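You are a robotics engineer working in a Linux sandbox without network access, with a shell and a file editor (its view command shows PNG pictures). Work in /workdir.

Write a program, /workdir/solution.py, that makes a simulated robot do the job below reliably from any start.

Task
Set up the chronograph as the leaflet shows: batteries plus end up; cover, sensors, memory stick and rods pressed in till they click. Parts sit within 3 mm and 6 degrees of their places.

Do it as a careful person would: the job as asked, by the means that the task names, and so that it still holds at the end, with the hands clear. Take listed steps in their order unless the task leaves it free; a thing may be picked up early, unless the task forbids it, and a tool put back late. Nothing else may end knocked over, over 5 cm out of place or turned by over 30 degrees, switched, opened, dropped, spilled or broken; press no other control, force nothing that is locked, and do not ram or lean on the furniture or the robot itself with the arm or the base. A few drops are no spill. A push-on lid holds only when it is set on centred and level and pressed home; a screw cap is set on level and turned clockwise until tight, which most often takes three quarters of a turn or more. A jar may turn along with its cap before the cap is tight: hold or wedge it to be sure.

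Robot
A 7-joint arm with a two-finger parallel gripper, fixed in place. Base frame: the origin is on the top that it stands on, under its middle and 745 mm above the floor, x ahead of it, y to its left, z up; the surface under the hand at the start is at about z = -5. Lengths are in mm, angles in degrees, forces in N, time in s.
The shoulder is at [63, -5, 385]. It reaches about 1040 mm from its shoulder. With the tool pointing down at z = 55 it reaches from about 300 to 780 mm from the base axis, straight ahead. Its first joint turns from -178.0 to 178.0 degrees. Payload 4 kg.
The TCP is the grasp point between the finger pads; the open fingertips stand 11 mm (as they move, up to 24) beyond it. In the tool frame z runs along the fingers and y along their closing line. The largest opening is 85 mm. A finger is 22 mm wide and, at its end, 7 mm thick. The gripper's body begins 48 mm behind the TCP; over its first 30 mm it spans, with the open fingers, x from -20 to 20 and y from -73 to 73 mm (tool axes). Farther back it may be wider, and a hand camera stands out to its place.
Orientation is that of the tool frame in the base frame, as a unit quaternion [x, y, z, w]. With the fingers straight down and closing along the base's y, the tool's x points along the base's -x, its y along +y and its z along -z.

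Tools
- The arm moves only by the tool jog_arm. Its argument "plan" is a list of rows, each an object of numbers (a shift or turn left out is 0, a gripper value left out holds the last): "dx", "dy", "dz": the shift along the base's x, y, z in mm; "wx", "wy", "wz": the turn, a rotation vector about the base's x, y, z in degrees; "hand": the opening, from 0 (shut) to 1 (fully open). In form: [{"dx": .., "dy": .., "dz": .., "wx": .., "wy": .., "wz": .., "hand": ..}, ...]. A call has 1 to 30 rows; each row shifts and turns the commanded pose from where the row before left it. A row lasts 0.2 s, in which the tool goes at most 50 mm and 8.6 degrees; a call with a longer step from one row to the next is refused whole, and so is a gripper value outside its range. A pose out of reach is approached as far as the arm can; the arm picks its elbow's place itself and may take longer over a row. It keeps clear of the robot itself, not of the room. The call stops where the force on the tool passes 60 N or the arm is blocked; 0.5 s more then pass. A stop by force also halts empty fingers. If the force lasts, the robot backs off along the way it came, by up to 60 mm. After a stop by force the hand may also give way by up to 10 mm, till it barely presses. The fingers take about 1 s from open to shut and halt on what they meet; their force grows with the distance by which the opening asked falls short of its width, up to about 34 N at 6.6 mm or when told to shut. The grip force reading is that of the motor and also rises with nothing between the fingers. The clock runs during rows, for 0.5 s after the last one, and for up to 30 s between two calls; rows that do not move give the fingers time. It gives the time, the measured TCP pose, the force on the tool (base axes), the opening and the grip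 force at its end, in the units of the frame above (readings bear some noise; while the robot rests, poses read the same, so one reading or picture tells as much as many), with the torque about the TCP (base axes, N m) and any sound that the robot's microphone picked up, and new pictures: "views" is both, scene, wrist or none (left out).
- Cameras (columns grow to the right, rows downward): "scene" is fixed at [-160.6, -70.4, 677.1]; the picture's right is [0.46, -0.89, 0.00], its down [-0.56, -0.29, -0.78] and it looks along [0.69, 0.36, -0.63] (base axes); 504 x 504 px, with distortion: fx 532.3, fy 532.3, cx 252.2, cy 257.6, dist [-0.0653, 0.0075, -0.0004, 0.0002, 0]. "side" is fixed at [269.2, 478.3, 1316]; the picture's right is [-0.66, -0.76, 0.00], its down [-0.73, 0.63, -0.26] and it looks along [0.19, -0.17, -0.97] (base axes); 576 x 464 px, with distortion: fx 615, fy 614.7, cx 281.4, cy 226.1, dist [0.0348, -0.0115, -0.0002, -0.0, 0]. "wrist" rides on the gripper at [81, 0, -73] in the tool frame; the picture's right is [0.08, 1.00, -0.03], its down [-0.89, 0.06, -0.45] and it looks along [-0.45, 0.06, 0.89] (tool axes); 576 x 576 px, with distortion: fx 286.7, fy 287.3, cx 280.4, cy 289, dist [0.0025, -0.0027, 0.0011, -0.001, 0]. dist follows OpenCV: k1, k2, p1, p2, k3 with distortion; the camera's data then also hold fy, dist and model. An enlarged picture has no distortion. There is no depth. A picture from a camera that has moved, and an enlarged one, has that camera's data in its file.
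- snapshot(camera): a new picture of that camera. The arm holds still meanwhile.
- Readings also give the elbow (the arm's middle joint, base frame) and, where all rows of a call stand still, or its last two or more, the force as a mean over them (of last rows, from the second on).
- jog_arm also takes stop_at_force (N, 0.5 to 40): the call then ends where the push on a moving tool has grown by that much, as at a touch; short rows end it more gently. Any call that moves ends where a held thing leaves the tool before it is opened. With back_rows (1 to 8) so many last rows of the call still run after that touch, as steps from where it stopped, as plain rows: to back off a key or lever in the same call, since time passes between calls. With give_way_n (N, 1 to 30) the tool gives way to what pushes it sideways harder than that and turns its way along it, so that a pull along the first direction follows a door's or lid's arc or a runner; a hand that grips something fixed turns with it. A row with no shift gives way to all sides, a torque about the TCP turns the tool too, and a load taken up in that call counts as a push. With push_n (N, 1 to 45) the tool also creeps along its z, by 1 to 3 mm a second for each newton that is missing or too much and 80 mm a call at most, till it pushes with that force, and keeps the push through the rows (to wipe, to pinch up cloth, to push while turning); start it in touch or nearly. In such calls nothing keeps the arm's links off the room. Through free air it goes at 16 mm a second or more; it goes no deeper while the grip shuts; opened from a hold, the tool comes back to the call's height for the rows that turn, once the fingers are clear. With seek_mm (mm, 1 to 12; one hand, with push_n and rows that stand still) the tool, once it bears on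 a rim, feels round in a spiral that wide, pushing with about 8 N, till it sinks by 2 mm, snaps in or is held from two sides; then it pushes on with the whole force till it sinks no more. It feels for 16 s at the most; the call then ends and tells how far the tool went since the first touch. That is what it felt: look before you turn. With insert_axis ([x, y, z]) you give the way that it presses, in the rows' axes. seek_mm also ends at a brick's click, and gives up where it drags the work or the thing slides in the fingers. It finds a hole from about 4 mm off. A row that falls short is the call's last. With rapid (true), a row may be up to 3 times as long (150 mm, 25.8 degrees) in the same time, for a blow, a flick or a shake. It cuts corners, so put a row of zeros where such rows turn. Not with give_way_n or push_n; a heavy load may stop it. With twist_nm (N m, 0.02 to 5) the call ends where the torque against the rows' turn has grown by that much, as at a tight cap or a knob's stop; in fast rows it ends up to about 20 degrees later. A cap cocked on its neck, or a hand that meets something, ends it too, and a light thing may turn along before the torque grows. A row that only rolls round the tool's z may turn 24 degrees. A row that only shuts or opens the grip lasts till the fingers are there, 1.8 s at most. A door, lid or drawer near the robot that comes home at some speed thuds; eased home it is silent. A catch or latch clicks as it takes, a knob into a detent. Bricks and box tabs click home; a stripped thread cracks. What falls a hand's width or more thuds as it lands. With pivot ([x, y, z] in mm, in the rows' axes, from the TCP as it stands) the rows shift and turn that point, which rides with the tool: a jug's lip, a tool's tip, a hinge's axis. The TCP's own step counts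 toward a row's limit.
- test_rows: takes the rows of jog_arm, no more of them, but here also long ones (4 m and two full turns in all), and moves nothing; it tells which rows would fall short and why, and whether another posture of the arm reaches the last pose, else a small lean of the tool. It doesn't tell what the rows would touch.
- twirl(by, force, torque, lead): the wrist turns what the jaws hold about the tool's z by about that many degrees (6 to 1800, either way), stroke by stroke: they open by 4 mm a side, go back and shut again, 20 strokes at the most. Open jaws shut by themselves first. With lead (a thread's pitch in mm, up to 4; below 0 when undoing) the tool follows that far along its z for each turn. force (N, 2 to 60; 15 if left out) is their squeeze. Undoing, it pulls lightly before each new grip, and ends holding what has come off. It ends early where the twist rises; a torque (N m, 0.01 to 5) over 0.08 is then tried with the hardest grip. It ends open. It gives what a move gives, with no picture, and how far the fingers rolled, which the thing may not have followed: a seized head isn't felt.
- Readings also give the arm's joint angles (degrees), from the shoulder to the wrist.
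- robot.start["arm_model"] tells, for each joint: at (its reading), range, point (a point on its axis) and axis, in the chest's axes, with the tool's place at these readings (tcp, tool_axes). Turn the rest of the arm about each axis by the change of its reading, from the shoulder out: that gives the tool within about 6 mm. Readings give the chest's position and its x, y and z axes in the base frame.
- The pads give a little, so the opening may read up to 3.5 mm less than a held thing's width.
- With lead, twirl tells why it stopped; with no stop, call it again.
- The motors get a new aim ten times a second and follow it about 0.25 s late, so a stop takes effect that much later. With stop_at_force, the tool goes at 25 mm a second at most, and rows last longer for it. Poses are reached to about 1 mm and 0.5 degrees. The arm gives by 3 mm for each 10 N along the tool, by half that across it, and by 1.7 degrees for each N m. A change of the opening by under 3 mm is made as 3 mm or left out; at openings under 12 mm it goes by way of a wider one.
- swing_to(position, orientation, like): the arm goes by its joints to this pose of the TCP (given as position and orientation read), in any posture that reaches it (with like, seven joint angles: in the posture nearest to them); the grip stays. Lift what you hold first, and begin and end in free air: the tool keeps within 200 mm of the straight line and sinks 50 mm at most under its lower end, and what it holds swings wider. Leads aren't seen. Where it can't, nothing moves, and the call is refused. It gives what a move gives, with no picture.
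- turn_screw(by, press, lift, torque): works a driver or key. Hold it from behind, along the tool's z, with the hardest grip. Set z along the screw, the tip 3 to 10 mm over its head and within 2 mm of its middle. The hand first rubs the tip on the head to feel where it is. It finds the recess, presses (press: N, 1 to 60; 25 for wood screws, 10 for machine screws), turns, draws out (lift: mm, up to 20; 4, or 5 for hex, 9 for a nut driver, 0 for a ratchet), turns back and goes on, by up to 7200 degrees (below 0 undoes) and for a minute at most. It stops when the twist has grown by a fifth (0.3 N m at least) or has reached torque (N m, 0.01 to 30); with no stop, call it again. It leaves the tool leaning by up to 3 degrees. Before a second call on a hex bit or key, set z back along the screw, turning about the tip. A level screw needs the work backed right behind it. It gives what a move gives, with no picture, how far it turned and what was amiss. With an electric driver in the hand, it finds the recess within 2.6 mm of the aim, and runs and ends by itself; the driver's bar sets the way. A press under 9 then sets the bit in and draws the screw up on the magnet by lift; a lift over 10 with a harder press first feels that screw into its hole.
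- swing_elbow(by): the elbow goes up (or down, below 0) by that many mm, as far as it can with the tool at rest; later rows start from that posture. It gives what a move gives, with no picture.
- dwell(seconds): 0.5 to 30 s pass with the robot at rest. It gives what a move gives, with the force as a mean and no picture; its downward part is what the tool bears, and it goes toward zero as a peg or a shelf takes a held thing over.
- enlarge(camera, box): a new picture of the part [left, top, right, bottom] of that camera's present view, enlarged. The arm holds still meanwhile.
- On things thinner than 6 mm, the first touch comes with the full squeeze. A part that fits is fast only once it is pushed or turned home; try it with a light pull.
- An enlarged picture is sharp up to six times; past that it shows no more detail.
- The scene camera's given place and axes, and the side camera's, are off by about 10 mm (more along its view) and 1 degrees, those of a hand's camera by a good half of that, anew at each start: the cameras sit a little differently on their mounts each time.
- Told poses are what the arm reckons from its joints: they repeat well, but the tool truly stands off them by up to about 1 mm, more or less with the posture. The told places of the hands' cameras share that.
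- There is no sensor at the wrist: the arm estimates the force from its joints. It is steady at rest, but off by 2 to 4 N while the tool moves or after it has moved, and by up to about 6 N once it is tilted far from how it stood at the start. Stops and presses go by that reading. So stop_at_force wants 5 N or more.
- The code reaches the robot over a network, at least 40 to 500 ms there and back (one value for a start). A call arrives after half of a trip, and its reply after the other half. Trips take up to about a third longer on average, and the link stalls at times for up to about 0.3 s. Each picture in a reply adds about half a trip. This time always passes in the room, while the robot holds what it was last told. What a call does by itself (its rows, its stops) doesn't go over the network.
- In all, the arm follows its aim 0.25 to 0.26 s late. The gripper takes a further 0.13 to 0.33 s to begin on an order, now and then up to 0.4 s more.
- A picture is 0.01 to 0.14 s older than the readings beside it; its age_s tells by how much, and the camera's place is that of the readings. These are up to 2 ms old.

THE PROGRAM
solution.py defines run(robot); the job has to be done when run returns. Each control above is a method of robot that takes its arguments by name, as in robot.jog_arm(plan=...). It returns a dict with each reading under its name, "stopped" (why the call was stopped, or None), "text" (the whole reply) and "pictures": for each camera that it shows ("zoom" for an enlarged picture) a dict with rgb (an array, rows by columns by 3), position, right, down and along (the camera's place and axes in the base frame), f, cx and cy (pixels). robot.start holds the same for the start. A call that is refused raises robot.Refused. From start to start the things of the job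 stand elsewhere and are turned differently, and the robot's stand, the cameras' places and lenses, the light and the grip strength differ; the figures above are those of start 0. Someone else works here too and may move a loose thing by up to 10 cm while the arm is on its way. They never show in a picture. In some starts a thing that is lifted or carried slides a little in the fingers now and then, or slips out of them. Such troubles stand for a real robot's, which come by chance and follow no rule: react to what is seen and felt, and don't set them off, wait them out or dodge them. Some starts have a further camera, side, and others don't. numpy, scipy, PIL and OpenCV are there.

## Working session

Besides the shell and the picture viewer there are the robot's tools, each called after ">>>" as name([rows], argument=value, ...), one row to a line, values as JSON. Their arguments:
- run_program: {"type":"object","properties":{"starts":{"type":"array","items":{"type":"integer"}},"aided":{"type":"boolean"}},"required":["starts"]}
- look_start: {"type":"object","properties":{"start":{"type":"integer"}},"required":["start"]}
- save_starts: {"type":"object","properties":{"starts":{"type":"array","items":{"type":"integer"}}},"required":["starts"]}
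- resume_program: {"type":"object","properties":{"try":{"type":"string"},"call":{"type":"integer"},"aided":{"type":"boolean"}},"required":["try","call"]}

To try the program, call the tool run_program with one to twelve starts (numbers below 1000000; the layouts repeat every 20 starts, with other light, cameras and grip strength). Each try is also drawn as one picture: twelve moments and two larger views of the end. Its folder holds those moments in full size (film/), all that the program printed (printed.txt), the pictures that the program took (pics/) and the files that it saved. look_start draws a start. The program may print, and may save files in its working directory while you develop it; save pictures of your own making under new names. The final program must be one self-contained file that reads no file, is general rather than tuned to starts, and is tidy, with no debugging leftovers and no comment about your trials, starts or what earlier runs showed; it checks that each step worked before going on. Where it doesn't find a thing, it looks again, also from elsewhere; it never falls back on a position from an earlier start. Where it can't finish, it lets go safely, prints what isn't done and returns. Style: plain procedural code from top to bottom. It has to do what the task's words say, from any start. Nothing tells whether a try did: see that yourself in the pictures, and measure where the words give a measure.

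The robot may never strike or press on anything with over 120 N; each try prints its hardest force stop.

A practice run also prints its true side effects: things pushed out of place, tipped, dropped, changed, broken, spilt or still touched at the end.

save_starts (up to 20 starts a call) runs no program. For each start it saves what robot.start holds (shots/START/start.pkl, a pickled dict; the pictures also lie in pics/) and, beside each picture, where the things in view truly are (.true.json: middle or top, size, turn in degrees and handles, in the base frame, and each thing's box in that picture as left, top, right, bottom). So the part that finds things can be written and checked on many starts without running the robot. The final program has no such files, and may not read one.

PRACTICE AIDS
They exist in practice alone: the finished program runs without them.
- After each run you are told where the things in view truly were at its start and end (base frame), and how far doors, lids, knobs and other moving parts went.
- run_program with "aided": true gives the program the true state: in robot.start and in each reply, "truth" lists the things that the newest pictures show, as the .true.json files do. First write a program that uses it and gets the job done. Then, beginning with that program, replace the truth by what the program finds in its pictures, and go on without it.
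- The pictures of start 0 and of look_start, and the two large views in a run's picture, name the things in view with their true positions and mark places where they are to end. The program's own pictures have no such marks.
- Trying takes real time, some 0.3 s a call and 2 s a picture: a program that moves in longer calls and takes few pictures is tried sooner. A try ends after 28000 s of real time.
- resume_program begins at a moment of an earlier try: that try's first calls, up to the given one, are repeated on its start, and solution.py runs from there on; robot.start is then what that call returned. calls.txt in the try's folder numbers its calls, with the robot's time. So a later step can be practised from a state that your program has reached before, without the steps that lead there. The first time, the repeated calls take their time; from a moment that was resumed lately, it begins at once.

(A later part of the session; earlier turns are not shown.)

```bash
cd /workdir && cat src/a_core.py src/b_arm.py
```

```text
"""Sets up the chronograph: batteries, cover, sensors, memory stick, rods, light screens.

Poses are 4x4 matrices in the base frame (mm, degrees). A thing's frame lies at its middle.
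The kit's measures are nominal ones; its true scale is measured on the chronograph base.
"""
from itertools import islice

import cv2
import numpy as np
from scipy.optimize import least_squares
from scipy.spatial import ConvexHull
from scipy.spatial.transform import Rotation

# ---------------------------------------------------------------- the kit and the robot

SIZE = {
    "base": (300, 110, 36), "block": (110, 220, 24), "leaflet": (404, 294, 2),
    "battery": (14, 14, 50), "cover": (97, 35, 31), "green sensor": (30, 36, 30),
    "red sensor": (30, 36, 30), "stick": (18, 9, 46), "rod": (12, 12, 146), "screen": (40, 112, 14),
}
# For each part, in the leaflet's order: its seats on the base; the height over the table of its foot when seated,
# of the rim that it enters and of what it passes over; the height of the fingertips on it; whether it clicks.
STEPS = {
    "battery": {"seats": [(-30, 22), (0, 22), (30, 22)], "foot": 12, "rim": 41, "over": 41, "hold": 34, "clicks": 0},
    "cover": {"seats": [(0, 22)], "foot": 36, "rim": 41, "over": 62, "hold": 10, "clicks": 1},
    "green sensor": {"seats": [(-115, 0)], "foot": 23, "rim": 36, "over": 36, "hold": 17, "clicks": 1},
    "red sensor": {"seats": [(115, 0)], "foot": 23, "rim": 36, "over": 36, "hold": 17, "clicks": 1},
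    "stick": {"seats": [(55, -30)], "foot": 24, "rim": 36, "over": 36, "hold": 24, "clicks": 1},
    "rod": {"seats": [(x, y) for x in (-115, 115) for y in (-38, 38)],
            "foot": 12, "rim": 36, "over": 36, "hold": 96, "clicks": 1},
    "screen": {"seats": [(-115, 0), (115, 0)], "foot": 141.5, "rim": 157, "over": 158, "hold": 2, "clicks": 0},
}
# What stands in the parts block: x, y, and how deep.
IN_BLOCK = [("stick", 27.5, -82.5, 12)] + [("rod", -27.5, y, 20) for y in (-82.5, -27.5, 27.5, 82.5)]
ROUND = ("battery", "rod")

SHOULDER = np.array([60.0, 0.0, 384.7])
UPPER_ARM, FOREARM, HAND = 420.8, 314.4, 309.5
JOINT_LOW = np.array([-168, -40, -168, 14, -165, -112, -162])
JOINT_HIGH = np.array([168, 120, 168, 142, 165, 112, 162])
STIFFNESS = 2.6  # of the arm along the tool, N per mm; twice that across it
POLE, POLE_HEAD = np.array([-45.0, 170.0]), np.array([-12.0, 130.0, 800.0])
STAND = [  # middle and size of the robot's plate, foot and column
    ((15, 43.5, 88), (210, 345, 28)), ((0, 0, 38), (226, 130, 76)), ((0, 0, 38), (130, 226, 76)),
    ((0, 0, 38), (185, 185, 76)), ((60, 0, 270), (96, 96, 340)),
]

job = {}  # what is known right now: the robot, its last readings, the camera, the things


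# ---------------------------------------------------------------- poses

def shift(x=0.0, y=0.0, z=0.0):
    """A shift; arrays of lengths give an array of poses."""
    pose = np.tile(np.eye(4), np.shape(x + y + z) + (1, 1))
    pose[..., 0, 3], pose[..., 1, 3], pose[..., 2, 3] = x, y, z
    return pose


def turn(axis, degrees):
    """A turn about x, y or z; an array of angles gives an array of poses."""
    angle = np.radians(degrees)
    i, j = {"x": (1, 2), "y": (2, 0), "z": (0, 1)}[axis]
    pose = np.tile(np.eye(4), np.shape(angle) + (1, 1))
    pose[..., i, i] = pose[..., j, j] = np.cos(angle)
    pose[..., j, i] = np.sin(angle)
    pose[..., i, j] = -np.sin(angle)
    return pose


def nudge(six):
    """The pose made of a shift and a rotation vector."""
    pose = shift(*six[:3])
    pose[:3, :3] = cv2.Rodrigues(np.radians(np.asarray(six[3:6], float)))[0]
    return pose


def gap(a, b):
    """The shift and the rotation vector, in base axes, that lead from pose a to pose b."""
    rotation = Rotation.from_matrix(b[:3, :3] @ a[:3, :3].T)
    return np.r_[b[:3, 3] - a[:3, 3], rotation.as_rotvec(degrees=True)]


def moved(pose, six):
    """The pose shifted, and turned about its own origin, in base axes."""
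    return shift(*pose[:3, 3]) @ nudge(six) @ shift(*-pose[:3, 3]) @ pose


def apply(pose, points):
    return np.asarray(points) @ np.swapaxes(pose[..., :3, :3], -1, -2) + pose[..., None, :3, 3]


def length(vectors):
    return np.linalg.norm(vectors, axis=-1)


def unit(vectors):
    return vectors / np.maximum(length(vectors), 1e-9)[..., None]


def sin(degrees):
    return np.sin(np.radians(degrees))


def cos(degrees):
    return np.cos(np.radians(degrees))


def bearing(vector):
    return np.degrees(np.arctan2(vector[..., 1], vector[..., 0]))


def downward(heading, tilt=0.0):
    """The tool pointing down, its camera toward heading, its fingers swung that way by tilt."""
    return turn("z", heading) @ turn("x", 180) @ turn("y", tilt)


def size_of(kind):
    return np.array(SIZE[kind], float) * job["leaflet scale" if kind == "leaflet" else "scale"]


def corners(kind):
    return grid((-0.5, 0.5), (-0.5, 0.5), (-0.5, 0.5)).T * size_of(kind)


def new_thing(kind, pose=None, on=None, depth=0.0):
    """Lists a thing. on is what it stands in, depth how deep; it is lost while its place isn't known."""
    thing = {"kind": kind, "pose": shift() if pose is None else pose, "on": on, "depth": depth, "lost": pose is None}
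    job["things"].append(thing)
    return thing


def known():
    """The things that rest at known places."""
    return [thing for thing in job["things"] if not (thing["on"] or thing)["lost"] and thing is not job["held"]]


def riders(thing):
    return [other for other in job["things"] if other["on"] is thing and other is not job["held"]]


def put(thing, pose):
    """Notes a thing's new pose; what stands on it goes along."""
    for rider in riders(thing):
        rider["pose"] = pose @ np.linalg.inv(thing["pose"]) @ rider["pose"]
    thing.update(pose=pose, lost=False)


def claim(kind, pose):
    """Widens the work area, the part of the table that the kit takes up, by a thing."""
    job["ground"] += list(apply(pose, corners(kind) * [1, kind != "leaflet", 1])[:, :2])
    job["area"] = ConvexHull(job["ground"]).equations


def outside(points):
    """How far points lie outside the work area."""
    return np.maximum(0, (points[..., :2] @ job["area"][:, :2].T + job["area"][:, 2]).max(-1))


def grid(*choices):
    """Every combination of the choices, as one array for each."""
    return np.reshape(np.meshgrid(*choices), (len(choices), -1))


# ---------------------------------------------------------------- the arm's postures

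def upper_arm(q):
    return shift(*SHOULDER) @ turn("z", q[..., 0]) @ turn("y", q[..., 1]) @ shift(0, -11.8, UPPER_ARM)


def forearm(q):
    return upper_arm(q) @ turn("z", -q[..., 2]) @ turn("y", q[..., 3]) @ shift(0, 12.8, FOREARM)


def tool_at(q):
    return forearm(q) @ turn("z", -q[..., 4]) @ turn("y", q[..., 5]) @ turn("z", 180 - q[..., 6]) @ shift(z=HAND)


def postures(poses):
    """Joint angles (pose, elbow place, wrist side, joint) that reach the poses; NaN where none do."""
    wrist = (poses[:, :3, 3] - HAND * poses[:, :3, 2] - SHOULDER)[:, None]
    roll = np.radians([0, -15, 15, -30, 30, -45, 45, -65, 65])
    q = np.zeros((len(poses), len(roll), 7))
    a, b = 2 * UPPER_ARM * FOREARM, -23.6 * FOREARM * np.sin(roll)
    c = length(wrist) ** 2 - UPPER_ARM ** 2 - FOREARM ** 2 - 303.1 + 302.1 * np.cos(roll)
    with np.errstate(invalid="ignore"):
        bend = np.arctan2(b, a) + np.arccos(c / np.hypot(a, b))
        ahead = FOREARM * np.sin(bend) * np.cos(roll) - 12.8 * np.sin(roll)
        aside = FOREARM * np.sin(bend) * np.sin(roll) + 12.8 * np.cos(roll) - 11.8
        out = np.sqrt(length(wrist[..., :2]) ** 2 - aside ** 2)
    q[..., 0] = bearing(wrist) - np.degrees(np.arctan2(aside, out))
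    q[..., 1] = np.degrees(np.arctan2(out, wrist[..., 2]) - np.arctan2(ahead, UPPER_ARM + FOREARM * np.cos(bend)))
    q[..., 2], q[..., 3] = -np.degrees(roll), np.degrees(bend)
    m = np.swapaxes(forearm(q)[..., :3, :3], -1, -2) @ (poses @ turn("z", 180))[:, None, :3, :3]
    q[..., 4] = -bearing(m[..., 2])
    q[..., 5] = np.degrees(np.arccos(np.clip(m[..., 2, 2], -1, 1)))
    q[..., 6] = -np.degrees(np.arctan2(m[..., 2, 1], -m[..., 2, 0]))
    flipped = q * [1, 1, 1, 1, 1, -1, 1] + [0, 0, 0, 0, 180, 0, 180]
    return (np.stack([q, flipped], axis=2) + 180) % 360 - 180


def pole_gap(q):
    """How far the arm's links stay off the camera pole."""
    elbow, wrist = upper_arm(q)[..., :3, 3], forearm(q)[..., :3, 3]
    points = np.array([a + share * (elbow - a) for a in (SHOULDER, wrist) for share in (0, 0.25, 0.5, 0.75, 1)])
    return np.minimum(length(points[..., :2] - POLE).min(0) - 90, length(elbow - POLE_HEAD) - 112)


def awkwardness(q):
    """A cost that grows near the joints' ends, the pole and singular postures; infinite beyond them."""
    margin, pole = np.minimum(q - JOINT_LOW, JOINT_HIGH - q), pole_gap(q)
    cost = ((np.maximum(0, 1 - margin / [20, 20, 20, 8, 20, 15, 20]) ** 2).sum(-1)
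            + ((q / [400, 400, 70, 1000, 130, 300, 260]) ** 2).sum(-1) + 2 * np.maximum(0, 1 - pole / 30) ** 2
            + 3 * np.exp(-(q[..., 5] / 18) ** 2) * np.sin(np.radians(q[..., 4])) ** 2)
    return np.where((margin.min(-1) > 0) & (pole > 0), cost, np.inf)


def best_postures(ways):
    """For ways (way, step, 4, 4): the cost of the best posture that follows each, and its joints at step 0."""
    first = last = postures(ways[:, 0])
    cost = awkwardness(first)
    for step in range(1, ways.shape[1]):
        q = postures(ways[:, step])
        q = np.where((length(q - last) < length(q[:, :, ::-1] - last))[..., None], q, q[:, :, ::-1])
        cost = np.maximum(cost, awkwardness(q) + np.nan_to_num(length(q - last) / 70) ** 2)
        last = q
    cost, each = cost.reshape(len(ways), -1), np.arange(len(ways))
    best = cost.argmin(1)
    return cost[each, best], first.reshape(len(ways), -1, 7)[each, best]


# ---------------------------------------------------------------- keeping clear

def fingertip(opening):
    """How far the fingertips stand beyond the TCP."""
    return 11 + 0.935 * (np.sqrt(57.1 ** 2 - (opening / 2 - 4.9) ** 2) - 43)


def hand_balls(opening):
    """Balls (x, y, z, radius) in the tool frame that fill the hand, its camera and the wrist."""
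    half, tip = opening / 2, fingertip(opening)
    side = [(x, half + 4, tip - back, 4.5) for x in (-7, 7) for back in (4, 12)]
    side += [(x, half + out, tip - back, radius) for x in (-6, 6)
             for out, back, radius in ((7, 22, 7.5), (7, 33, 7.5), (18, 48, 13))]
    side += [(0, 28 + 0.72 * half, tip - 66, 19), (0, 48 + 0.15 * half, -68, 16), (0, 22, -72, 22),
             (62, 25, -152, 26), (-43, 8, -92, 12), (-43, 8, -111, 12)]
    middle = [(0, 0, -68, 20), (0, 0, -112, 43), (0, 0, -150, 46), (0, 0, -195, 45), (0, 0, -245, 48),
              (0, 0, -305, 64), (84, 0, -80, 26), (58, 0, -108, 18)]
    return np.vstack([side, np.array(side) * [1, -1, 1, 1], middle])


def part_balls(kind):
    """Balls that fill a part, in its own frame."""
    size = size_of(kind)
    radius = size.min() / 2
    spread = [np.linspace(radius - s / 2, s / 2 - radius, int(np.ceil(s / max(2 * radius, 20)))) for s in size]
    middles = grid(*spread).T
    return np.c_[middles, np.full(len(middles), 1.2 * radius)]


def moving_balls():
    """The balls of the hand as it is, and of what it holds."""
    balls = [hand_balls(job["opening"])]
    if job["held"]:
        load = part_balls(job["held"]["kind"])
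        balls.append(np.c_[apply(job["in hand"], load[:, :3]), load[:, 3]])
    return np.vstack(balls)


def clearance(poses, balls, without=()):
    """For each pose: how far the balls stay off everything, and how far off what is easily upset."""
    points, radii = apply(poses, balls[:, :3]), balls[:, 3]
    firm = points[..., 2] - job["table"]
    walls = np.maximum(135 - outside(points), 550 - length(points[..., :2] - SHOULDER[:2]))
    touchy = np.minimum(walls, length(points[..., :2] - POLE) - 36)
    boxes = [(shift(*middle), np.array(size), 3) for middle, size in STAND]
    for thing in known():
        kind = thing["kind"]
        if kind == "leaflet":
            boxes.append((thing["pose"] @ shift(z=-100), size_of(kind) + [0, 0, 200], 6))
        elif not any(thing is other for other in without):
            boxes.append((thing["pose"], size_of(kind), 0 if kind in ("base", "block") else 1.5))
    for pose, size, pad in boxes:
        beyond = np.abs((points - pose[:3, 3]) @ pose[:3, :3]) - size / 2
        distance = length(np.maximum(beyond, 0)) + np.minimum(beyond.max(-1), 0) - pad
        if pad:
            touchy = np.minimum(touchy, distance)
        else:
            firm = np.minimum(firm, distance)
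    return (np.minimum(firm, touchy) - radii).min(-1), (touchy - radii).min(-1)


def way_costs(ways, balls, without=(), margin=0.8):
    """The cost of each way (way, step, 4, 4) for the hand, and the joints to begin it with."""
    cost, joints = best_postures(ways)
    fine = np.flatnonzero(np.isfinite(cost))
    if len(fine):
        steps = ways[fine]
        between = [share * steps[:, 1:] + (1 - share) * steps[:, :-1] for share in (0.25, 0.5, 0.75)]
        room, easy = clearance(np.concatenate([steps] + between, axis=1), balls, without)
        cost[fine] += np.where(room.min(1) > margin, 3 * np.maximum(0, 1 - easy.min(1) / 16) ** 2, np.inf)
    return cost, joints


# ---------------------------------------------------------------- moving

def note(reply):
    """Keeps the readings of a reply."""
    job["tool"] = shift(*reply["position"])
    job["tool"][:3, :3] = Rotation.from_quat(reply["orientation"]).as_matrix()
    job["joints"] = np.array(reply["joint angles"], float)
    job["force"] = np.array(reply["contact_force"], float)
    job["opening"] = float(np.clip(reply["gripper_width"], 0, 85))
    heard = " ".join(row for row in reply["text"].splitlines() if row.startswith("heard"))
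    job["clicks"] += heard.count("snap") + heard.count("click") - heard.count("pop")
    return reply


def jog(steps, **options):
    plan = [dict(zip(("dx", "dy", "dz", "wx", "wy", "wz"), map(float, step))) for step in steps]
    return note(job["robot"].jog_arm(plan=plan, **options))


def glide(pose, step=20.0, rest=1, **options):
    """Goes straight to a pose, step mm a row. Tells whether it got there unstopped."""
    way = gap(job["tool"], pose)
    count = min(30 - rest, int(max(length(way[:3]) / step, length(way[3:]) / 5)) + 1)
    return not jog([way / count] * count + [np.zeros(6)] * rest, **options)["stopped"]


def set_opening(opening):
    """Sets the fingers. A change too small for the gripper is made by way of a wider opening."""
    detour = [opening + 8] if opening > 0 and 0.8 < abs(opening - job["opening"]) < 3.5 else []
    for width in detour + [opening]:
        note(job["robot"].jog_arm(plan=[{"hand": float(np.clip(width / 85, 0, 1))}]))


def drawn_back(q, way):
    """The posture near q, well within reach, with the tool shifted that way."""
    pose = shift(*way) @ tool_at(q)
    wrist = pose[:3, 3] - HAND * pose[:3, 2] - SHOULDER
    farthest = np.sqrt(max((730 - length(way) / 10) ** 2 - wrist[2] ** 2, 1.0))
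    pose[:2, 3] += unit(wrist[:2]) * np.clip(length(wrist[:2]), 260 + way[2] / 3, farthest) - wrist[:2]
    options = postures(pose[None]).reshape(-1, 7)
    costs = np.nan_to_num(length(options - q) / 30) + awkwardness(options)
    return options[costs.argmin()] if np.isfinite(costs.min()) else q


def swings_clear(a, b, balls, ends, wanted):
    """Whether the hand has the wanted room on the swing from posture a to b; near the ends less will do."""
    q = np.linspace(a, b, int(np.abs(b - a).max() / 2) + 8)
    poses = tool_at(q)
    need = np.min([room + wanted / 180 * length(poses[:, :3, 3] - place) for place, room in ends], axis=0)
    return (np.all(clearance(poses, balls)[0] > np.minimum(need, wanted))
            and pole_gap(q).min() > min(0, pole_gap(a) - 1))


def swing(q, pose):
    """Swings to a posture, in pieces that each keep near a straight line."""
    line_of_tool = tool_at(np.linspace(job["joints"], q, 21))[:, :3, 3]
    bulge = line_of_tool - np.linspace(line_of_tool[0], line_of_tool[-1], 21)
    if length(bulge).max() > 130 or line_of_tool[:, 2].min() < line_of_tool[[0, -1], 2].min() - 30:
        half_way = (job["joints"] + q) / 2
        return swing(half_way, tool_at(half_way)) and swing(q, pose)
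    note(job["robot"].swing_to(position=pose[:3, 3].tolist(), like=q.tolist(),
                               orientation=Rotation.from_matrix(pose[:3, :3]).as_quat().tolist()))
    return length(gap(job["tool"], pose)) < 4 and not dropped()


def routes(start, goal):
    """Yields lists of postures by which the hand can swing from start to goal, the shortest first."""
    balls = moving_balls()
    ends = [(end[:3, 3], clearance(end, balls)[0] - 2) for end in (tool_at(start), tool_at(goal))]
    if swings_clear(start, goal, balls, ends, 22):
        yield []
    for wanted in (22, 8, 1):
        exits = []
        for q in (start, goal):
            sideways = ([0, 0], -3 * tool_at(q)[:2, 2], unit(SHOULDER[:2] - tool_at(q)[:2, 3]))
            stops = [drawn_back(q, by * unit(np.r_[side, 1])) for by in (40, 90, 150, 220, 300) for side in sideways]
            exits.append([[]] + [[stop] for stop in stops if swings_clear(q, stop, balls, ends, wanted)])
        for i, j in sorted(np.ndindex(len(exits[0]), len(exits[1])), key=sum):
            if swings_clear(*(exits[0][i] or [start]), *(exits[1][j] or [goal]), balls, ends, wanted):
                yield exits[0][i] + exits[1][j]


def travel(pose, q):
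    """Takes the hand, with what it holds, over everything to a pose. Tells whether it got there."""
    for passed_over in (0, 4, 20):
        for stops in islice(routes(job["joints"], q), passed_over, passed_over + 1):
            try:
                return all(swing(stop, tool_at(stop)) for stop in stops) and swing(q, pose)
            except job["robot"].Refused:
                break
        else:
            break
    #D log('!! no route', job['joints'], q)
    return False


def go_to_one(poses, extra=0.0):
    """Travels to the handiest of some poses in free air; extra is a further cost of each."""
    cost, joints = way_costs(poses[:, None], moving_balls(), margin=25)
    return first_reached(poses, cost + extra, joints) is not None


def first_reached(poses, cost, joints):
    """Tries the cheapest poses in turn, and gives the index of the one that the hand got to."""
    cost = cost + np.nan_to_num(np.abs(joints - job["joints"]).max(-1)) / 400
    for index in np.argsort(cost)[:6]:
        if np.isfinite(cost[index]) and not dropped() and travel(poses[index], joints[index]):
            return index
    return None


def dropped():
    """Whether the part that should be in the hand has left it."""
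    return job["held"] is not None and job["opening"] < size_of(job["held"]["kind"]).min() - 3


def viewing(point, heading, tilt, distance):
    """Tool poses from which the camera looks straight at a point."""
    poses = downward(heading, tilt)
    eye = poses @ job["mount"]
    poses[..., :3, 3] = point - eye[..., :3, 3] - np.asarray(distance)[..., None] * eye[..., :3, 2]
    return poses
```

```bash
cd /workdir && cat src/c_fit.py src/e_work.py
```

```text
# ---------------------------------------------------------------- pictures

def told_camera(picture):
    pose = shift(*picture["position"])
    pose[:3, :3] = np.c_[picture["right"], picture["down"], picture["along"]]
    return pose


def camera(picture):
    return picture["told"] @ job["camera fix"]


def pixels(picture, points):
    """Where points given in the camera's frame fall in the picture."""
    depth = np.maximum(points[..., 2:], 1.0)
    return picture["f"] * points[..., :2] / depth + [picture["cx"], picture["cy"]]


def project(picture, points):
    return pixels(picture, apply(np.linalg.inv(camera(picture)), points))


def at_height(picture, pixel, z):
    """The point at height z that is seen at this pixel."""
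    pose = camera(picture)
    ray = pose[:3, :3] @ [pixel[0] - picture["cx"], pixel[1] - picture["cy"], picture["f"]]
    return pose[:3, 3] + ray * (z - pose[2, 3]) / min(ray[2], -1e-6)


def take(box):
    """An enlarged picture of this box of the hand camera's view."""
    picture = dict(job["robot"].enlarge(camera="wrist", box=[int(v) for v in box])["pictures"]["zoom"])
    picture["told"] = told_camera(picture)
    job["tool"] = picture["told"] @ np.linalg.inv(job["mount"])
    picture["tool"] = job["tool"]
    picture["hand"] = hand_boxes()
    picture["tone"] = np.log(picture["rgb"].astype(np.float32) + 14)
    return picture


def zoom(point, radius):
    """A picture of what lies within radius of the point."""
    lens = job["lens"]
    height, width = lens["rgb"].shape[:2]
    seen = apply(np.linalg.inv(job["tool"] @ job["mount"] @ job["camera fix"]), point)[0]
    half = lens["f"] * radius * length(seen) / max(seen[2], 1.0) ** 2
    half = int(np.clip(half, width / 12, min(width, height) / 2))
    u, v = np.clip(pixels(lens, seen), half, [width - half, height - half]).astype(int)
    return take([u - half, v - half, u + half, v + half])


def sample(image, places):
    flat = places.reshape(-1, places.shape[-2], 2).astype(np.float32)
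    values = cv2.remap(image, flat, None, cv2.INTER_LINEAR)
    return values.reshape(places.shape[:-1] + image.shape[2:])


def slopes(picture, blur, places, normals):
    """The colour steps across and along the given edge normals, at these places."""
    blur = 1.5 ** max(0, round(np.log(max(blur, 1.0)) / np.log(1.5)))
    if job.get("slopes of") is not picture:
        job["slopes of"], job["slopes"] = picture, {}
    if blur not in job["slopes"]:
        smooth = cv2.GaussianBlur(picture["tone"], (0, 0), blur)
        job["slopes"][blur] = [cv2.Sobel(smooth, -1, *order, scale=blur / 3.2) for order in ((1, 0), (0, 1))]
    right, down = (sample(image, places) for image in job["slopes"][blur])
    x, y = normals[..., :1].astype(np.float32), normals[..., 1:].astype(np.float32)
    return right * x + down * y, down * x - right * y


def hand_boxes():
    """The fingers, the palm and the held part as boxes that hide things from the camera."""
    tool, half, tip = job["tool"], job["opening"] / 2, fingertip(job["opening"])
    boxes = [(tool @ shift(z=-100), np.array([40, 75, 52]), None)]
    for side in (-1, 1):
        boxes.append((tool @ shift(0, side * (half + 5), tip - 19), np.array([12.5, 6.5, 20.5]), None))
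        boxes.append((tool @ shift(0, side * (half + 18), tip - 58), np.array([20, 20, 24]), None))
    if job["held"]:
        boxes.append((tool @ job["in hand"], size_of(job["held"]["kind"]) / 2 + 1.5, job["held"]))
    return boxes


def unhidden(eyes, points, own=None, boxes=()):
    """Which points have nothing known between them and the eye, but for the thing own and its riders."""
    boxes = list(boxes) + [(shift(*middle), np.array(size) / 2, None) for middle, size in STAND]
    boxes += [(thing["pose"], size_of(thing["kind"]) / 2, thing["on"]) for thing in known() if thing is not own]
    boxes = [box for box in boxes if own is None or box[2] is not own]
    frames, half = np.linalg.inv([box[0] for box in boxes]), np.array([box[1] for box in boxes])[:, None]
    start = apply(frames, eyes)
    way = apply(frames, points) - start + 1e-9
    low, high = (-half - start) / way, (half - start) / way
    enter, leave = np.minimum(low, high).max(-1), np.maximum(low, high).min(-1)
    return np.all((enter > leave) | (leave < 0) | (enter > 1 - 1.0 / length(way)), axis=0)


def in_view(picture, points, own=None, boxes=()):
    places = project(picture, points)
    inside = np.all((places > 3) & (places < np.array(picture["rgb"].shape[1::-1]) - 4), axis=-1)
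    return inside & unhidden(camera(picture)[None, :3, 3], points, own, picture["hand"] + list(boxes))


# ---------------------------------------------------------------- the edges that a thing shows
# An edge point is a row: place (3), direction (3), and +1 or -1 where a mark is darker or
# lighter than what surrounds it, else 0.

def line(start, end, count, shade=0):
    start, end = np.array(start, float), np.array(end, float)
    steps = ((np.arange(count) + 0.75) / (count + 0.5))[:, None]
    return np.c_[start + steps * (end - start), np.tile(np.r_[unit(end - start), shade], (count, 1))]


def circle(x, y, z, diameter, count, shade=0):
    angle = np.arange(count) * 360 / count
    c, s, one = cos(angle), sin(angle), np.ones(count)
    return np.c_[x + diameter / 2 * c, y + diameter / 2 * s, z * one, -s, c, 0 * one, shade * one]


def rectangle(x, y, z, long, wide, step, shade=0):
    corners = np.array([[-1, -1, 0], [1, -1, 0], [1, 1, 0], [-1, 1, 0], [-1, -1, 0]])
    corners = corners * [long / 2, wide / 2, 0] + [x, y, z]
    return np.vstack([line(a, b, max(3, int(length(b - a) / step)), shade) for a, b in zip(corners, corners[1:])])


def box_outline(size, rounding, eye, step, z=0.0):
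    """The silhouette of a box with rounded edges whose middle lies at height z."""
    half, axes, middle, rows = np.array(size) / 2, np.eye(3), np.array([0, 0, z]), [np.zeros((0, 7))]
    eye = eye - middle
    for k, i, j in ((0, 1, 2), (1, 2, 0), (2, 0, 1)):
        for a, b in ((1, 1), (1, -1), (-1, 1), (-1, -1)):
            if (a * eye[i] > half[i]) != (b * eye[j] > half[j]):
                core = a * (half[i] - rounding) * axes[i] + b * (half[j] - rounding) * axes[j]
                out = unit((eye - core)[j] * axes[i] - (eye - core)[i] * axes[j])
                edge = middle + core + rounding * out * np.sign(a * out[i] + b * out[j])
                reach = (half[k] - rounding) * axes[k]
                squeeze = np.sqrt(max(0.0, 1 - unit(eye - core)[k] ** 2))
                rows.append(line(edge - reach, edge + reach, int(size[k] * squeeze / step)))
    return np.vstack(rows)


def round_outline(diameter, low, high, eye, count, rims=(True, True)):
    """The two sides of a cylinder, and what shows of its lower and upper rim."""
    radius, away = diameter / 2, length(eye[:2])
    rows = [np.zeros((0, 7))]
    if away > 1.5 * radius:
        for side in (-1, 1):
            x, y = turn("z", bearing(eye) + side * np.degrees(np.arccos(radius / away)))[:2, 0] * radius
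            rows.append(line((x, y, low), (x, y, high), int(count * min(1.0, 2 * away / length(eye)))))
    for z, faces_eye, wanted in ((low, eye[2] < low, rims[0]), (high, eye[2] > high, rims[1])):
        rim = circle(0, 0, z, diameter, 32)
        if wanted:
            rows.append(rim if faces_eye else rim[rim[:, :2] @ eye[:2] > radius * (radius + 0.04 * length(eye))])
    return np.vstack(rows)


BASE_MARKS = np.vstack(
    [circle(x, y, 18, 12.7, 20, 1) for x in (-115, 115) for y in (-38, 38)]
    + [rectangle(x, 0, 18, 30.9, 36.6, 5, 1) for x in (-115, 115)]
    + [rectangle(x, 0, 18.4, 12.2, 36.2, 5) for x in (-140, 140)]
    + [circle(x, 22, 23, 15, 20, 1) for x in (-30, 0, 30)]
    + [rectangle(-25, -32, 18.3, 67.7, 23.2, 4, -1), rectangle(55, -30, 18, 12.6, 5.1, 2, 1),
       rectangle(0, 0, 18, 299.7, 109.8, 9)])
LEAFLET_MARKS = np.vstack([rectangle(0, 0, 1, 404, 294, 16, -1), rectangle(96.8, -103.6, 1, 112, 64.4, 8, 1)])
BLOCK_MARKS = np.vstack([circle(27.5, y, 12, 15.4, 20, 1) for y in (-27.5, 27.5, 82.5)])


def outline(kind, eye):
    """The edge points of a thing at its nominal size, seen from eye in its own frame."""
    if kind == "base":
        return BASE_MARKS
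    if kind == "block":
        return np.vstack([BLOCK_MARKS, box_outline(SIZE[kind], 0, eye, 9)])
    if kind == "leaflet":
        return LEAFLET_MARKS
    if kind == "battery":
        return np.vstack([round_outline(14, -25, 8, eye, 12, (True, False)),
                          round_outline(14, 8, 23.4, eye, 3, (eye[2] > 8, True))])
    if kind == "rod":
        shaft = round_outline(12, -72, 55, eye, 12)[::2]
        behind_pin = (shaft[:, 2] > 54.9) & (shaft[:, :2] @ unit(eye[:2]) < -4) & (length(eye[:2]) > 0.1 * eye[2])
        pin = round_outline(8, 55, 71, eye, 14)
        near_rim = (pin[:, 2] > 70.9) & (pin[:, :2] @ eye[:2] > 16)
        return np.vstack([shaft[~behind_pin], pin[~near_rim]])
    if kind == "stick":
        return box_outline((18, 9, 34), 2.0, eye, 1.5, z=6)
    if kind == "cover":
        return box_outline(SIZE[kind], 1.0, eye, 3.5)
    if kind == "screen":
        holes = [circle(0, y, 7, 9.2, 24, 1) for y in (-38, 38) if eye[2] > 7]
        return np.vstack(holes + [box_outline(SIZE[kind], 1.0, eye, 5)])
    window = [rectangle(0, 0, 15.3, 8, 26, 2)] if unit(eye - [0, 0, 15])[2] > 0.25 else []
    return np.vstack(window + [box_outline(SIZE[kind], 1.5, eye, 3)])


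# ---------------------------------------------------------------- fitting edges to pictures

def stretch(scale):
    return np.diag([scale, scale, scale, 1.0])


def scaled(kind, pose):
    return pose @ stretch(size_of(kind)[0] / SIZE[kind][0])


def seen_edges(picture, thing, view, most=1000):
    """A thing's visible edge points with their pixels, normals and pixels per mm.

    view leads from the thing's nominal frame to the camera's.
    """
    eye, boxes = np.linalg.inv(view)[:3, 3], []
    edges = outline(thing["kind"], eye)
    for rider in riders(thing):
        place = np.linalg.inv(scaled(thing["kind"], thing["pose"])) @ scaled(rider["kind"], rider["pose"])
        boxes.append((camera(picture) @ view @ place, np.array(SIZE[rider["kind"]]) / 2, None))
    edges = edges[::1 + len(edges) // most]
    total = len(edges)
    edges = edges[in_view(picture, apply(camera(picture) @ view, edges[:, :3]), thing, boxes)]
    points = apply(view, edges[:, :3])
    places = pixels(picture, points)
    along = unit(pixels(picture, apply(view, edges[:, :3] + 0.1 * edges[:, 3:6])) - places)
    return {"points": edges[:, :3], "shade": edges[:, 6], "places": places, "total": total,
            "normals": np.c_[-along[:, 1], along[:, 0]], "density": picture["f"] / np.maximum(points[:, 2], 1.0)}


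def edge_strength(picture, edges, places, blur):
    """How strongly an edge of the expected direction and shade shows at places (point, place, 2)."""
    across, along = slopes(picture, blur, places, edges["normals"][:, None])
    shade = edges["shade"][:, None]
    strength = np.where(shade == 0, length(across), shade * across.sum(-1) / np.sqrt(3))
    return np.maximum(strength - length(along), 0)


def match_edges(picture, thing, view, span):
    """Adds to the seen edges the strongest step within span mm of each."""
    edges = seen_edges(picture, thing, view)
    if len(edges["points"]) < 4:
        return None
    density = np.median(edges["density"])
    reach = max(span * density, 2.5)
    steps = np.linspace(-reach, reach, 41)
    places = edges["places"][:, None] + steps[:, None] * edges["normals"][:, None]
    strength = edge_strength(picture, edges, places, max(reach / 7, 0.2 * density))
    best = np.argmax(strength * (1 - 0.4 * (steps / reach) ** 2), axis=1)
    peak = strength[np.arange(len(best)), best]
    near = np.abs(steps - steps[best][:, None]) <= max(reach / 4, 1.5)
    share = np.maximum(strength - 0.6 * peak[:, None], 0) * near + 1e-9
    offset = (share * steps).sum(1) / share.sum(1)
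    edges["found"] = edges["places"] + offset[:, None] * edges["normals"]
    edges["weight"] = peak ** 2 / (peak ** 2 + 0.12 ** 2) * (best > 0) * (best < 40)
    edges["agrees"] = (np.abs(offset) < max(0.5 * density, 1.0)) & (peak > 0.07)
    return edges


def fit(pictures, thing, views, slack, spans):
    """Finds the numbers x for which views(x), one view a picture, lay a thing's edges on the pictures'.

    slack tells how far each number may be from 0. Gives x, the share of the visible edge points
    that agree, and the count of those.
    """
    slack = np.array(slack, float)
    x = np.zeros(len(slack))

    def match_all(span):
        matches = [match_edges(picture, thing, view, span) for picture, view in zip(pictures, views(x * slack))]
        return [(index, match) for index, match in enumerate(matches) if match]

    def misses(numbers):
        now = views(numbers * slack)
        return np.concatenate([
            ((pixels(pictures[i], apply(now[i], m["points"])) - m["found"]) * m["normals"]).sum(1) / m["density"]
            for i, m in matches])

    for span in spans:
        matches = match_all(span)
        if not matches:
            return x * slack, 0.0, 0
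        weight = np.concatenate([match["weight"] for _, match in matches])
        noise = np.concatenate([np.maximum(span / 4, 0.5 / match["density"]) for _, match in matches])
        miss = misses(x)
        slope = np.array([(misses(x + step) - miss) / 1e-3 for step in 1e-3 * np.eye(len(x))]).T
        change = np.zeros(len(x))
        for _ in range(8):
            trust = weight / (noise ** 2 + (miss + slope @ change) ** 2) / 4
            change = -np.linalg.solve((slope.T * trust) @ slope + np.eye(len(x)), (slope.T * trust) @ miss + x)
        x = x + change
    agrees = np.concatenate([match["agrees"] for _, match in match_all(1.5)] + [[False]])
    return x * slack, agrees.mean(), int(agrees.sum())


def refine(pictures, thing, pose, slack=(5, 5, 0, 0, 0, 5), spans=(3, 2, 1.2, 0.8)):
    """Fits a thing's pose; slack is that of its shift and turn in base axes."""
    def views(x):
        return [np.linalg.inv(camera(picture)) @ scaled(thing["kind"], moved(pose, x)) for picture in pictures]

    x, share, count = fit(pictures, thing, views, slack, spans)
    return moved(pose, x), share * min(1.0, count / 20)


def slide(picture, thing, pose, span):
    """Shifts a pose on its level, by up to span mm, to where its edges show best. Gives a score too."""
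    edges = seen_edges(picture, thing, np.linalg.inv(camera(picture)) @ scaled(thing["kind"], pose), most=130)
    if len(edges["points"]) < 12:
        return 0.0, pose
    steps = np.linspace(-span, span, 15) * np.median(edges["density"])
    shifts = grid(steps, steps).T
    strength = edge_strength(picture, edges, edges["places"][:, None] + shifts, 0.7 * (steps[1] - steps[0]))
    scores = (strength / (strength + 0.25)).sum(0) / (len(strength) + 0.15 * edges["total"])
    anchor = apply(scaled(thing["kind"], pose), edges["points"]).mean(0)
    place = at_height(picture, project(picture, anchor)[0] + shifts[np.argmax(scores)], anchor[2])
    return scores.max(), shift(*place - anchor) @ pose


# ---------------------------------------------------------------- choosing a grip

def alike(kind):
    """The turns that leave a part looking the same."""
    return turn("z", np.arange(0, 360, 15 if kind in ROUND else 180))


def seat_pose(kind, seat):
    place = np.array([*seat, STEPS[kind]["foot"] - 18 + SIZE[kind][2] / 2]) * job["scale"]
    return job["base"]["pose"] @ shift(*place)


def way_in(kind, mark):
    """How far above its seat a part is when its foot is level with the rim, or with what it passes over."""
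    return (STEPS[kind][mark] - STEPS[kind]["foot"]) * job["scale"]


def taking_ways(part, tools):
    lifted = shift(z=part["depth"] + 8) @ tools
    return np.stack([tools @ shift(z=-65), tools, lifted, lifted @ shift(z=-40)], axis=1)


def setting_ways(tools, height):
    above = shift(z=height + 12) @ tools
    return np.stack([above @ shift(z=-35), above, tools, tools @ shift(z=-60)], axis=1)


def grips(part, rough):
    """The grips that suit a part as it rests, as arrays: cost, the tool's pose, the part's width and the opening
    to come with. Rough grips are for tight places: they are shallow, may lie off the middle and may be askew."""
    kind, size, upright = part["kind"], size_of(part["kind"]), part["pose"][2, 2] > 0.9
    sides = np.arange(0, 360, 15 if kind in ROUND else 90)
    if rough:
        side, tilt, end, skew, lean, play = grid(sides, range(-40, 51, 10), (0, -1, 1), range(-42, 43, 14),
                                                 range(-24, 25, 12), (6,))
    else:
        side, tilt, end, skew, lean, play = grid(sides, range(-40, 56, 5), (0,) if kind in ROUND else (0, -1, 1),
                                                 (0,), (0,), (12, 6))
    width, long = np.where(side % 180 == 90, size[:2, None], size[1::-1, None])
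    end = end * np.maximum(rough * (long / 2 - 18), 7)
    hold = size[2] - 10 - width / 2 * abs(sin(lean)) if rough else STEPS[kind]["hold"] * job["scale"]
    inset = np.minimum(7.0, (size[2] - hold) / 2)
    height = hold + inset * cos(tilt) + (3 if rough else 11) * abs(sin(tilt)) - size[2] / 2
    spot = part["pose"] @ turn("z", side) @ shift(end, 0, height if upright else size[2] / 8)
    tools = spot @ turn("z", skew) @ turn("x", lean) @ downward(0, tilt)
    opening = (width + 22 * abs(sin(skew))) / cos(skew) + 20 * abs(sin(lean)) + play
    lowest = (tools[:, 2, 3] + inset * tools[:, 2, 2] - 11 * abs(tools[:, 2, 0])
              - (opening / 2 + 7) * abs(tools[:, 2, 1]))
    too_low = np.maximum(0, apply(part["pose"], corners(kind))[:, 2].min() + 1.6 - lowest)
    tools = tools @ shift(z=inset - fingertip(np.minimum(width, 85)) + too_low / np.minimum(tools[:, 2, 2], -0.5))
    cost = abs(tilt) / 15 + (tilt / 25) ** 2 + np.sqrt(abs(end)) / 3 + (skew / 16) ** 2 + (lean / 10) ** 2 + 18 / play
    usable = (abs(spot[:, 2, 1]) < 0.14) & (tools[:, 2, 2] < -0.5) & (opening < 85) & (rough * too_low < 3)
    return [values[usable] for values in (cost, tools, width, np.ceil(opening))]


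def plans(part, seat):
    """Ways to take a part, the best first. Those that don't let it go straight to its seat count as dear."""
    kind, found = part["kind"], []
    may_be_rough = part["pose"][2, 2] > 0.9 and kind not in ROUND and not part["on"]
    for margin, rough in [(margin, rough) for margin in (0.8, -3) for rough in (False, True)[:1 + may_be_rough]]:
        if any(plan["cost"] < 18 or margin < 0 for plan in found):
            break
        costs, tools, widths, openings = grips(part, rough)
        joints = np.zeros((len(costs), 7))
        for opening in np.unique(openings):
            these = openings == opening
            cost, joints[these] = way_costs(taking_ways(part, tools[these]), hand_balls(opening), [part], margin)
            costs[these] += cost
        eyes = (tools @ shift(z=-65) @ job["mount"])[:, :3, 3]
        costs += sum(~unhidden(eyes, corner[None], part) for corner in apply(part["pose"], corners(kind) / 2.5))
        setting = {}
        for i in np.argsort(costs):
            if not costs[i] < min([plan["cost"] for plan in found] + [np.inf]) + 1.5:
                break
            grip = np.linalg.inv(part["pose"]) @ tools[i]
            key = tuple(np.round(grip[2] if kind in ROUND else grip.ravel(), 2))
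            if key not in setting and not rough:
                ways = setting_ways(seat_pose(kind, seat) @ alike(kind) @ grip, way_in(kind, "over"))
                setting[key] = way_costs(ways, hand_balls(widths[i] + 9), [part])[0].min()
            found.append({"cost": costs[i] + min(setting.get(key, 15), 15), "tool": tools[i], "joints": joints[i],
                          "width": widths[i], "opening": openings[i], "rough": rough})
    return sorted(found, key=lambda plan: plan["cost"])


def free_spots(part):
    """Poses of a part standing on the table within easy reach, with room all round."""
    out, azimuth = grid(np.arange(290, 701, 15), np.arange(-100, 101, 2))
    spots = np.c_[SHOULDER[0] + out * cos(azimuth), out * sin(azimuth), 0 * out + job["table"]]
    size, room = size_of(part["kind"]), 120 - 2 * outside(spots)
    for other in known():
        flat = shift(*other["pose"][:3, 3]) @ turn("z", bearing(other["pose"][:, 0]))
        half = np.abs(flat[:3, :3].T @ other["pose"][:3, :3]) @ size_of(other["kind"]) / 2
        beyond = (np.abs(apply(np.linalg.inv(flat), spots)) - half)[:, :2]
        room = np.minimum(room, length(np.maximum(beyond, 0)))
    room -= length(size[:2]) / 2
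    cost = np.maximum(0, 50 - room) / 8 + np.abs(out - 480) / 150 + length(spots - part["pose"][:3, 3]) / 300
    best = []
    for index in np.argsort(cost):
        if room[index] > 6 and len(best) < 4 and all(length(spots[index] - spot) > 40 for spot in best):
            best.append(spots[index])
    return np.array([shift(*spot) @ turn("z", angle) @ shift(z=size[2] / 2)
                     for spot in best for angle in range(0, 360, 30)])
```

```bash
cd /workdir && cat build.py rep.py sm.sh lg.sh; cat dev/hooks.py 2>/dev/null; ls . dev runs* 2>/dev/null | head -150; cat dev/dbg.py; cat dev/ov.py dev/tru.py
```

```text
import sys,glob,re
src=''.join(open(f).read() for f in sorted(glob.glob('src/*.py')))
src=re.sub(r'(?m)^(\s*)#D ',r'\1',src) if sys.argv[1:] else re.sub(r'(?m)^ *#D .*\n','',src)
open('solution.py','w').write((src+''.join(open(f'dev/{a}.py').read() for a in sys.argv[1:])).rstrip()+'\n')
compile(open('solution.py').read(),'solution.py','exec')
def rep(f,*pairs):
    s=open('/workdir/src/'+f).read()
    for a,b in zip(pairs[::2],pairs[1::2]):
        if isinstance(a,tuple):
            i=s.index(a[0]); j=s.index(a[1],i+1) if a[1] else len(s); s=s[:i]+b+s[j:]
        else:
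            assert s.count(a)==1,(f,a,s.count(a)); s=s.replace(a,b)
    open('/workdir/src/'+f,'w').write(s)
# summary of run logs: bash sm.sh RUNPREFIX
for d in /workdir/runs/$1*; do echo "--- $(basename $d): $(tail -1 $d/printed.txt | cut -c1-100)"; python3 - $d/log.txt <<'P' | cut -c1-1500
import sys,re
o=[];n=''
for l in open(sys.argv[1]):
    l=l.rstrip()
    if l.startswith('  #'):
        n=l.split()[0]
        for w in re.findall(r'heard: (?!snap)[a-z, ]+|stopped[^:]*: (?!touch|it sank).{0,50}',l): o.append(n+' '+re.sub(r'stopped[^:]*: ','STOP ',w))
    elif l.startswith('== fetch'): o.append('|'+l[9:12]+n+'('+re.sub(r'.*\[([^,\]]*).*',r'\1',l)+')')
    elif 'REFUSED' in l: o.append('@R')
    elif l.startswith('!! no route'): o.append('@N')
    elif l.startswith('!!'): o.append('!'+l.strip()[3:24])
    elif l.startswith('seek'): o.append('s')
    elif l.startswith('pressed'): o.append('P%.0f'%abs(float(l.split('[')[2].split(']')[0].split()[-1]))+('' if l.endswith('True') else 'X'))
    elif l.startswith('close_look'): o.append(re.search(r' 0?(\.\d+) \[',l).group(1))
    elif l.startswith(('real',)): o.append(l)
s=' '.join(o)
print(re.sub(r'(@[RN] )+',lambda m:'[refused%d noroute%d] '%(m.group().count('R'),m.group().count('N')),s))
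P
done
# bash lg.sh RUNDIRSUFFIX from to [grep -v pattern]
d=$(ls -d /workdir/runs/*$1 | tail -1)
awk -v a=$2 -v b=$3 '/^  #/{n=substr($1,2)+0} n>=a&&n<=b' $d/log.txt | grep -v -E "${4:-zzzz}" | sed -E 's/ [0-9]+s (jog_a|swing)/ \1/; s/stop_at_force/saf/; s/jog_a //; s/  +/ /g; s/, /,/g' | cut -c1-190

# ======== development hooks
import pickle as _pk, time as _tm, re as _re
np.set_printoptions(precision=2,suppress=True,linewidth=170)
NAMES={'chronograph base':'base','chronograph parts block':'block','chronograph leaflet':'leaflet','battery':'battery','battery cover':'cover','green sensor':'green sensor','red sensor':'red sensor','memory stick':'stick','screen rod':'rod','light screen':'screen'}
DBG={'n':0,'pics':[],'f':None,'truth':None,'tag':''}
def log(*a):
    if DBG['f'] is None: DBG['f']=open('log.txt','w')
    print(_re.sub(r'np.float\d+\((.*?)\)',r'\1',' '.join(map(str,a))),file=DBG['f'],flush=True)
class _Spy:
    def __init__(s,r): s.r=r; s.start=r.start; s.Refused=r.Refused
    def __getattr__(s,name):
        def call(**kw):
            try: r=getattr(s.r,name)(**kw)
            except s.Refused as e:
                log('   REFUSED',name,str(e)[:300],np.array(kw.get('like',0)),np.array(kw.get('position',0))); raise
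            DBG['n']+=1
            if r.get('truth'): DBG['truth']=r['truth']
            if 'position' in r:
                std=('time_s','position','orientation','contact_force','mean force','torque','gripper_width','grasp_force','joint','elbow','chest')
                ex=[l[:200] for l in r['text'].split('\n') if not l.startswith(std)]
                ex=[_re.sub('; the commanded pose.*','',l).replace('the force on the tool changed by as much as was asked','touch') for l in ex]
                o={k:v for k,v in kw.items() if k not in('plan','position','orientation','like','insert_axis')}
                if 'plan' in kw: o['d']=[round(sum(x.get(k,0) for x in kw['plan']),1) for k in('dx','dy','dz')]
                log('  #%d %.0fs'%(DBG['n'],r['time_s']),name[:5],*[f'{k}={v}' for k,v in o.items()],'->',r['position'],'F',r['contact_force'],'w',r['gripper_width'],*(['q',np.round(r['joint angles']).astype(int)] if name=='swing_to' else []),*ex)
            return r
        return call
_take=take
def take(box):
    import inspect
    p=_take(box)
    tag='/'.join(f.function for f in inspect.stack(0)[1:4] if f.function not in('zoom','<listcomp>','w'))
    d={k:v for k,v in p.items() if k not in('tone','slopes','rgb','hand')}
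    d.update(n=DBG['n'],tag=tag,truth=DBG['truth'],state=_pk.loads(_pk.dumps({k:v for k,v in job.items() if k not in('robot','lens','slopes','slopes of')})))
    p['n']=DBG['n']
    DBG['pics'].append(d); log('  #%d pic'%DBG['n'],tag)
    return p
_run=run
def run(robot):
    t=_tm.time()
    try: _run(_Spy(robot))
    finally:
        _pk.dump(DBG['pics'],open('log.pkl','wb')); log('real',round(_tm.time()-t),'cpu',round(_tm.process_time()))
.:
build.py
dev
lg.sh
mont.py
par.sh
pics
rep.py
runs
shots
sm.sh
solution.py
src
start0
tr.py
view.py

dev:
dbg.py
exp1.py
exp2.py
exp3.py
exp4.py
exp5.py
geo1.py
geo2.py
geo3.py
geo4.py
geo5.py
hooks.py
kin.py
lib0.py
ov.py
t_cal.py
t_find.py
t_find2.py
t_hand.py
t_leaf.py
t_map.py
t_plan.py
tru.py

runs:
002_start5
003_start0
004_start0
005_start15
005_start2
006_start0
007_start0
008_start0
009_start20
009_start21
009_start22
009_start23
009_start24
009_start25
009_start26
009_start27
009_start28
009_start29
010_start30
010_start31
010_start32
010_start33
010_start34
010_start35
010_start36
010_start37
010_start38
010_start39
011_start20
011_start21
012_start21
012_start22
012_start23
012_start24
013_start20
014_start23
015_start23
016_start23
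017_start21
017_start23
017_start24
017_start25
018_start24
019_start26
019_start27
019_start28
019_start29
019_start30
019_start31
import pickle,sys,glob,os
sys.path.insert(0,'/workdir')
for f in sorted(glob.glob('/workdir/src/*.py')): exec(compile(open(f).read(),f,'exec'))
from mont import mont
np.set_printoptions(precision=2,suppress=True,linewidth=170)
NAMES={'chronograph base':'base','chronograph parts block':'block','chronograph leaflet':'leaflet','battery':'battery','battery cover':'cover','green sensor':'green sensor','red sensor':'red sensor','memory stick':'stick','screen rod':'rod','light screen':'screen'}
def prep(p):
    p=dict(p); p['told']=told_camera(p); p.setdefault('hand',[]); p['tone']=np.log(p['rgb'].astype(np.float32)+14); return p
def draw(pic,items,gain=1.5):
    im=(255*(pic['rgb'][:,:,::-1]/255.)**(1/gain)).astype(np.uint8).copy()
    for th,pose in items:
        e=seen_edges(pic,th,np.linalg.inv(camera(pic))@scaled(th['kind'],pose))
        for q in e['places']: cv2.circle(im,tuple((q*16).astype(int)),20,(255,0,255),-1,cv2.LINE_AA,4)
    return im
def load(r):
    d=sorted(glob.glob(f'/workdir/runs/*{r}'))[-1]
    L=pickle.load(open(d+'/log.pkl','rb')); F=sorted(glob.glob(d+'/pics/*_zoom.png'),key=lambda f:int(os.path.basename(f).split('_')[0]))
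    F=F[len(F)-len(L):] if len(F)>len(L) else F
    for p,f in zip(L,F): p['file']=f
    return {p['n']:p for p in L}
def use(p):
    p=dict(p); p['rgb']=cv2.imread(p['file'])[:,:,::-1].copy(); job.update(pickle.loads(pickle.dumps(p['state'])))
    p=prep(p); p['hand']=hand_boxes(); return p
def true_things(L):
    T={}
    for p in L.values():
        if p['tag'].startswith('survey'):
            for t in p['truth']:
                if t['name'] in NAMES: T[(t['name'],tuple(t['centre']))]=t
    out=[]
    for t in T.values():
        k=NAMES[t['name']]; pose=shift(*t['centre'])@turn('z',t['yaw'])
        if any(o['kind']==k and length(o['pose'][:3,3]-pose[:3,3])<5 for o in out): continue
        if k=='leaflet': pose=pose@shift(0,-19.5)@turn('x',60)
        out.append({'kind':k,'pose':pose,'t':t})
    return out
# overlay: python3 dev/ov.py RUN n n ... [cols= size=]; draws all known things (held in hand) on pictures
exec(open('/workdir/dev/dbg.py').read())
kw={}; ims=[]
for a in sys.argv[1:]:
    if '=' in a: k,v=a.split('='); kw[k]=eval(v)
    elif not a.isdigit(): L=load(a); name=a
    else:
        p=use(L[int(a)]); items=[(t,job['tool']@job['in hand'] if t is job['held'] else t['pose']) for t in job['things']]
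        im=draw(p,items); cv2.putText(im,name[-4:]+' '+a,(3,20),0,0.7,(0,255,255),2); ims.append(im)
mont(ims,'/tmp/m.jpg',**{**dict(cols=3,size=500,gain=1),**kw})
# changes of true poses of big things over a run: python3 dev/tru.py RUN [names]
exec(open('/workdir/dev/dbg.py').read())
L=load(sys.argv[1]); last={}
for n,p in L.items():
    for t in p['truth'] or []:
        k=NAMES.get(t['name'])
        if k in (sys.argv[2:] or ('leaflet','base')):
            v=np.r_[t['centre'],t['yaw'],t['tilt']]
            if k not in last or np.abs(v-last[k][0]).max()>1.5: print(k,'after',last.get(k,(0,0))[1],'at',n,p['tag'],v); last[k]=(v,n)
            last[k]=(last[k][0],n)
```

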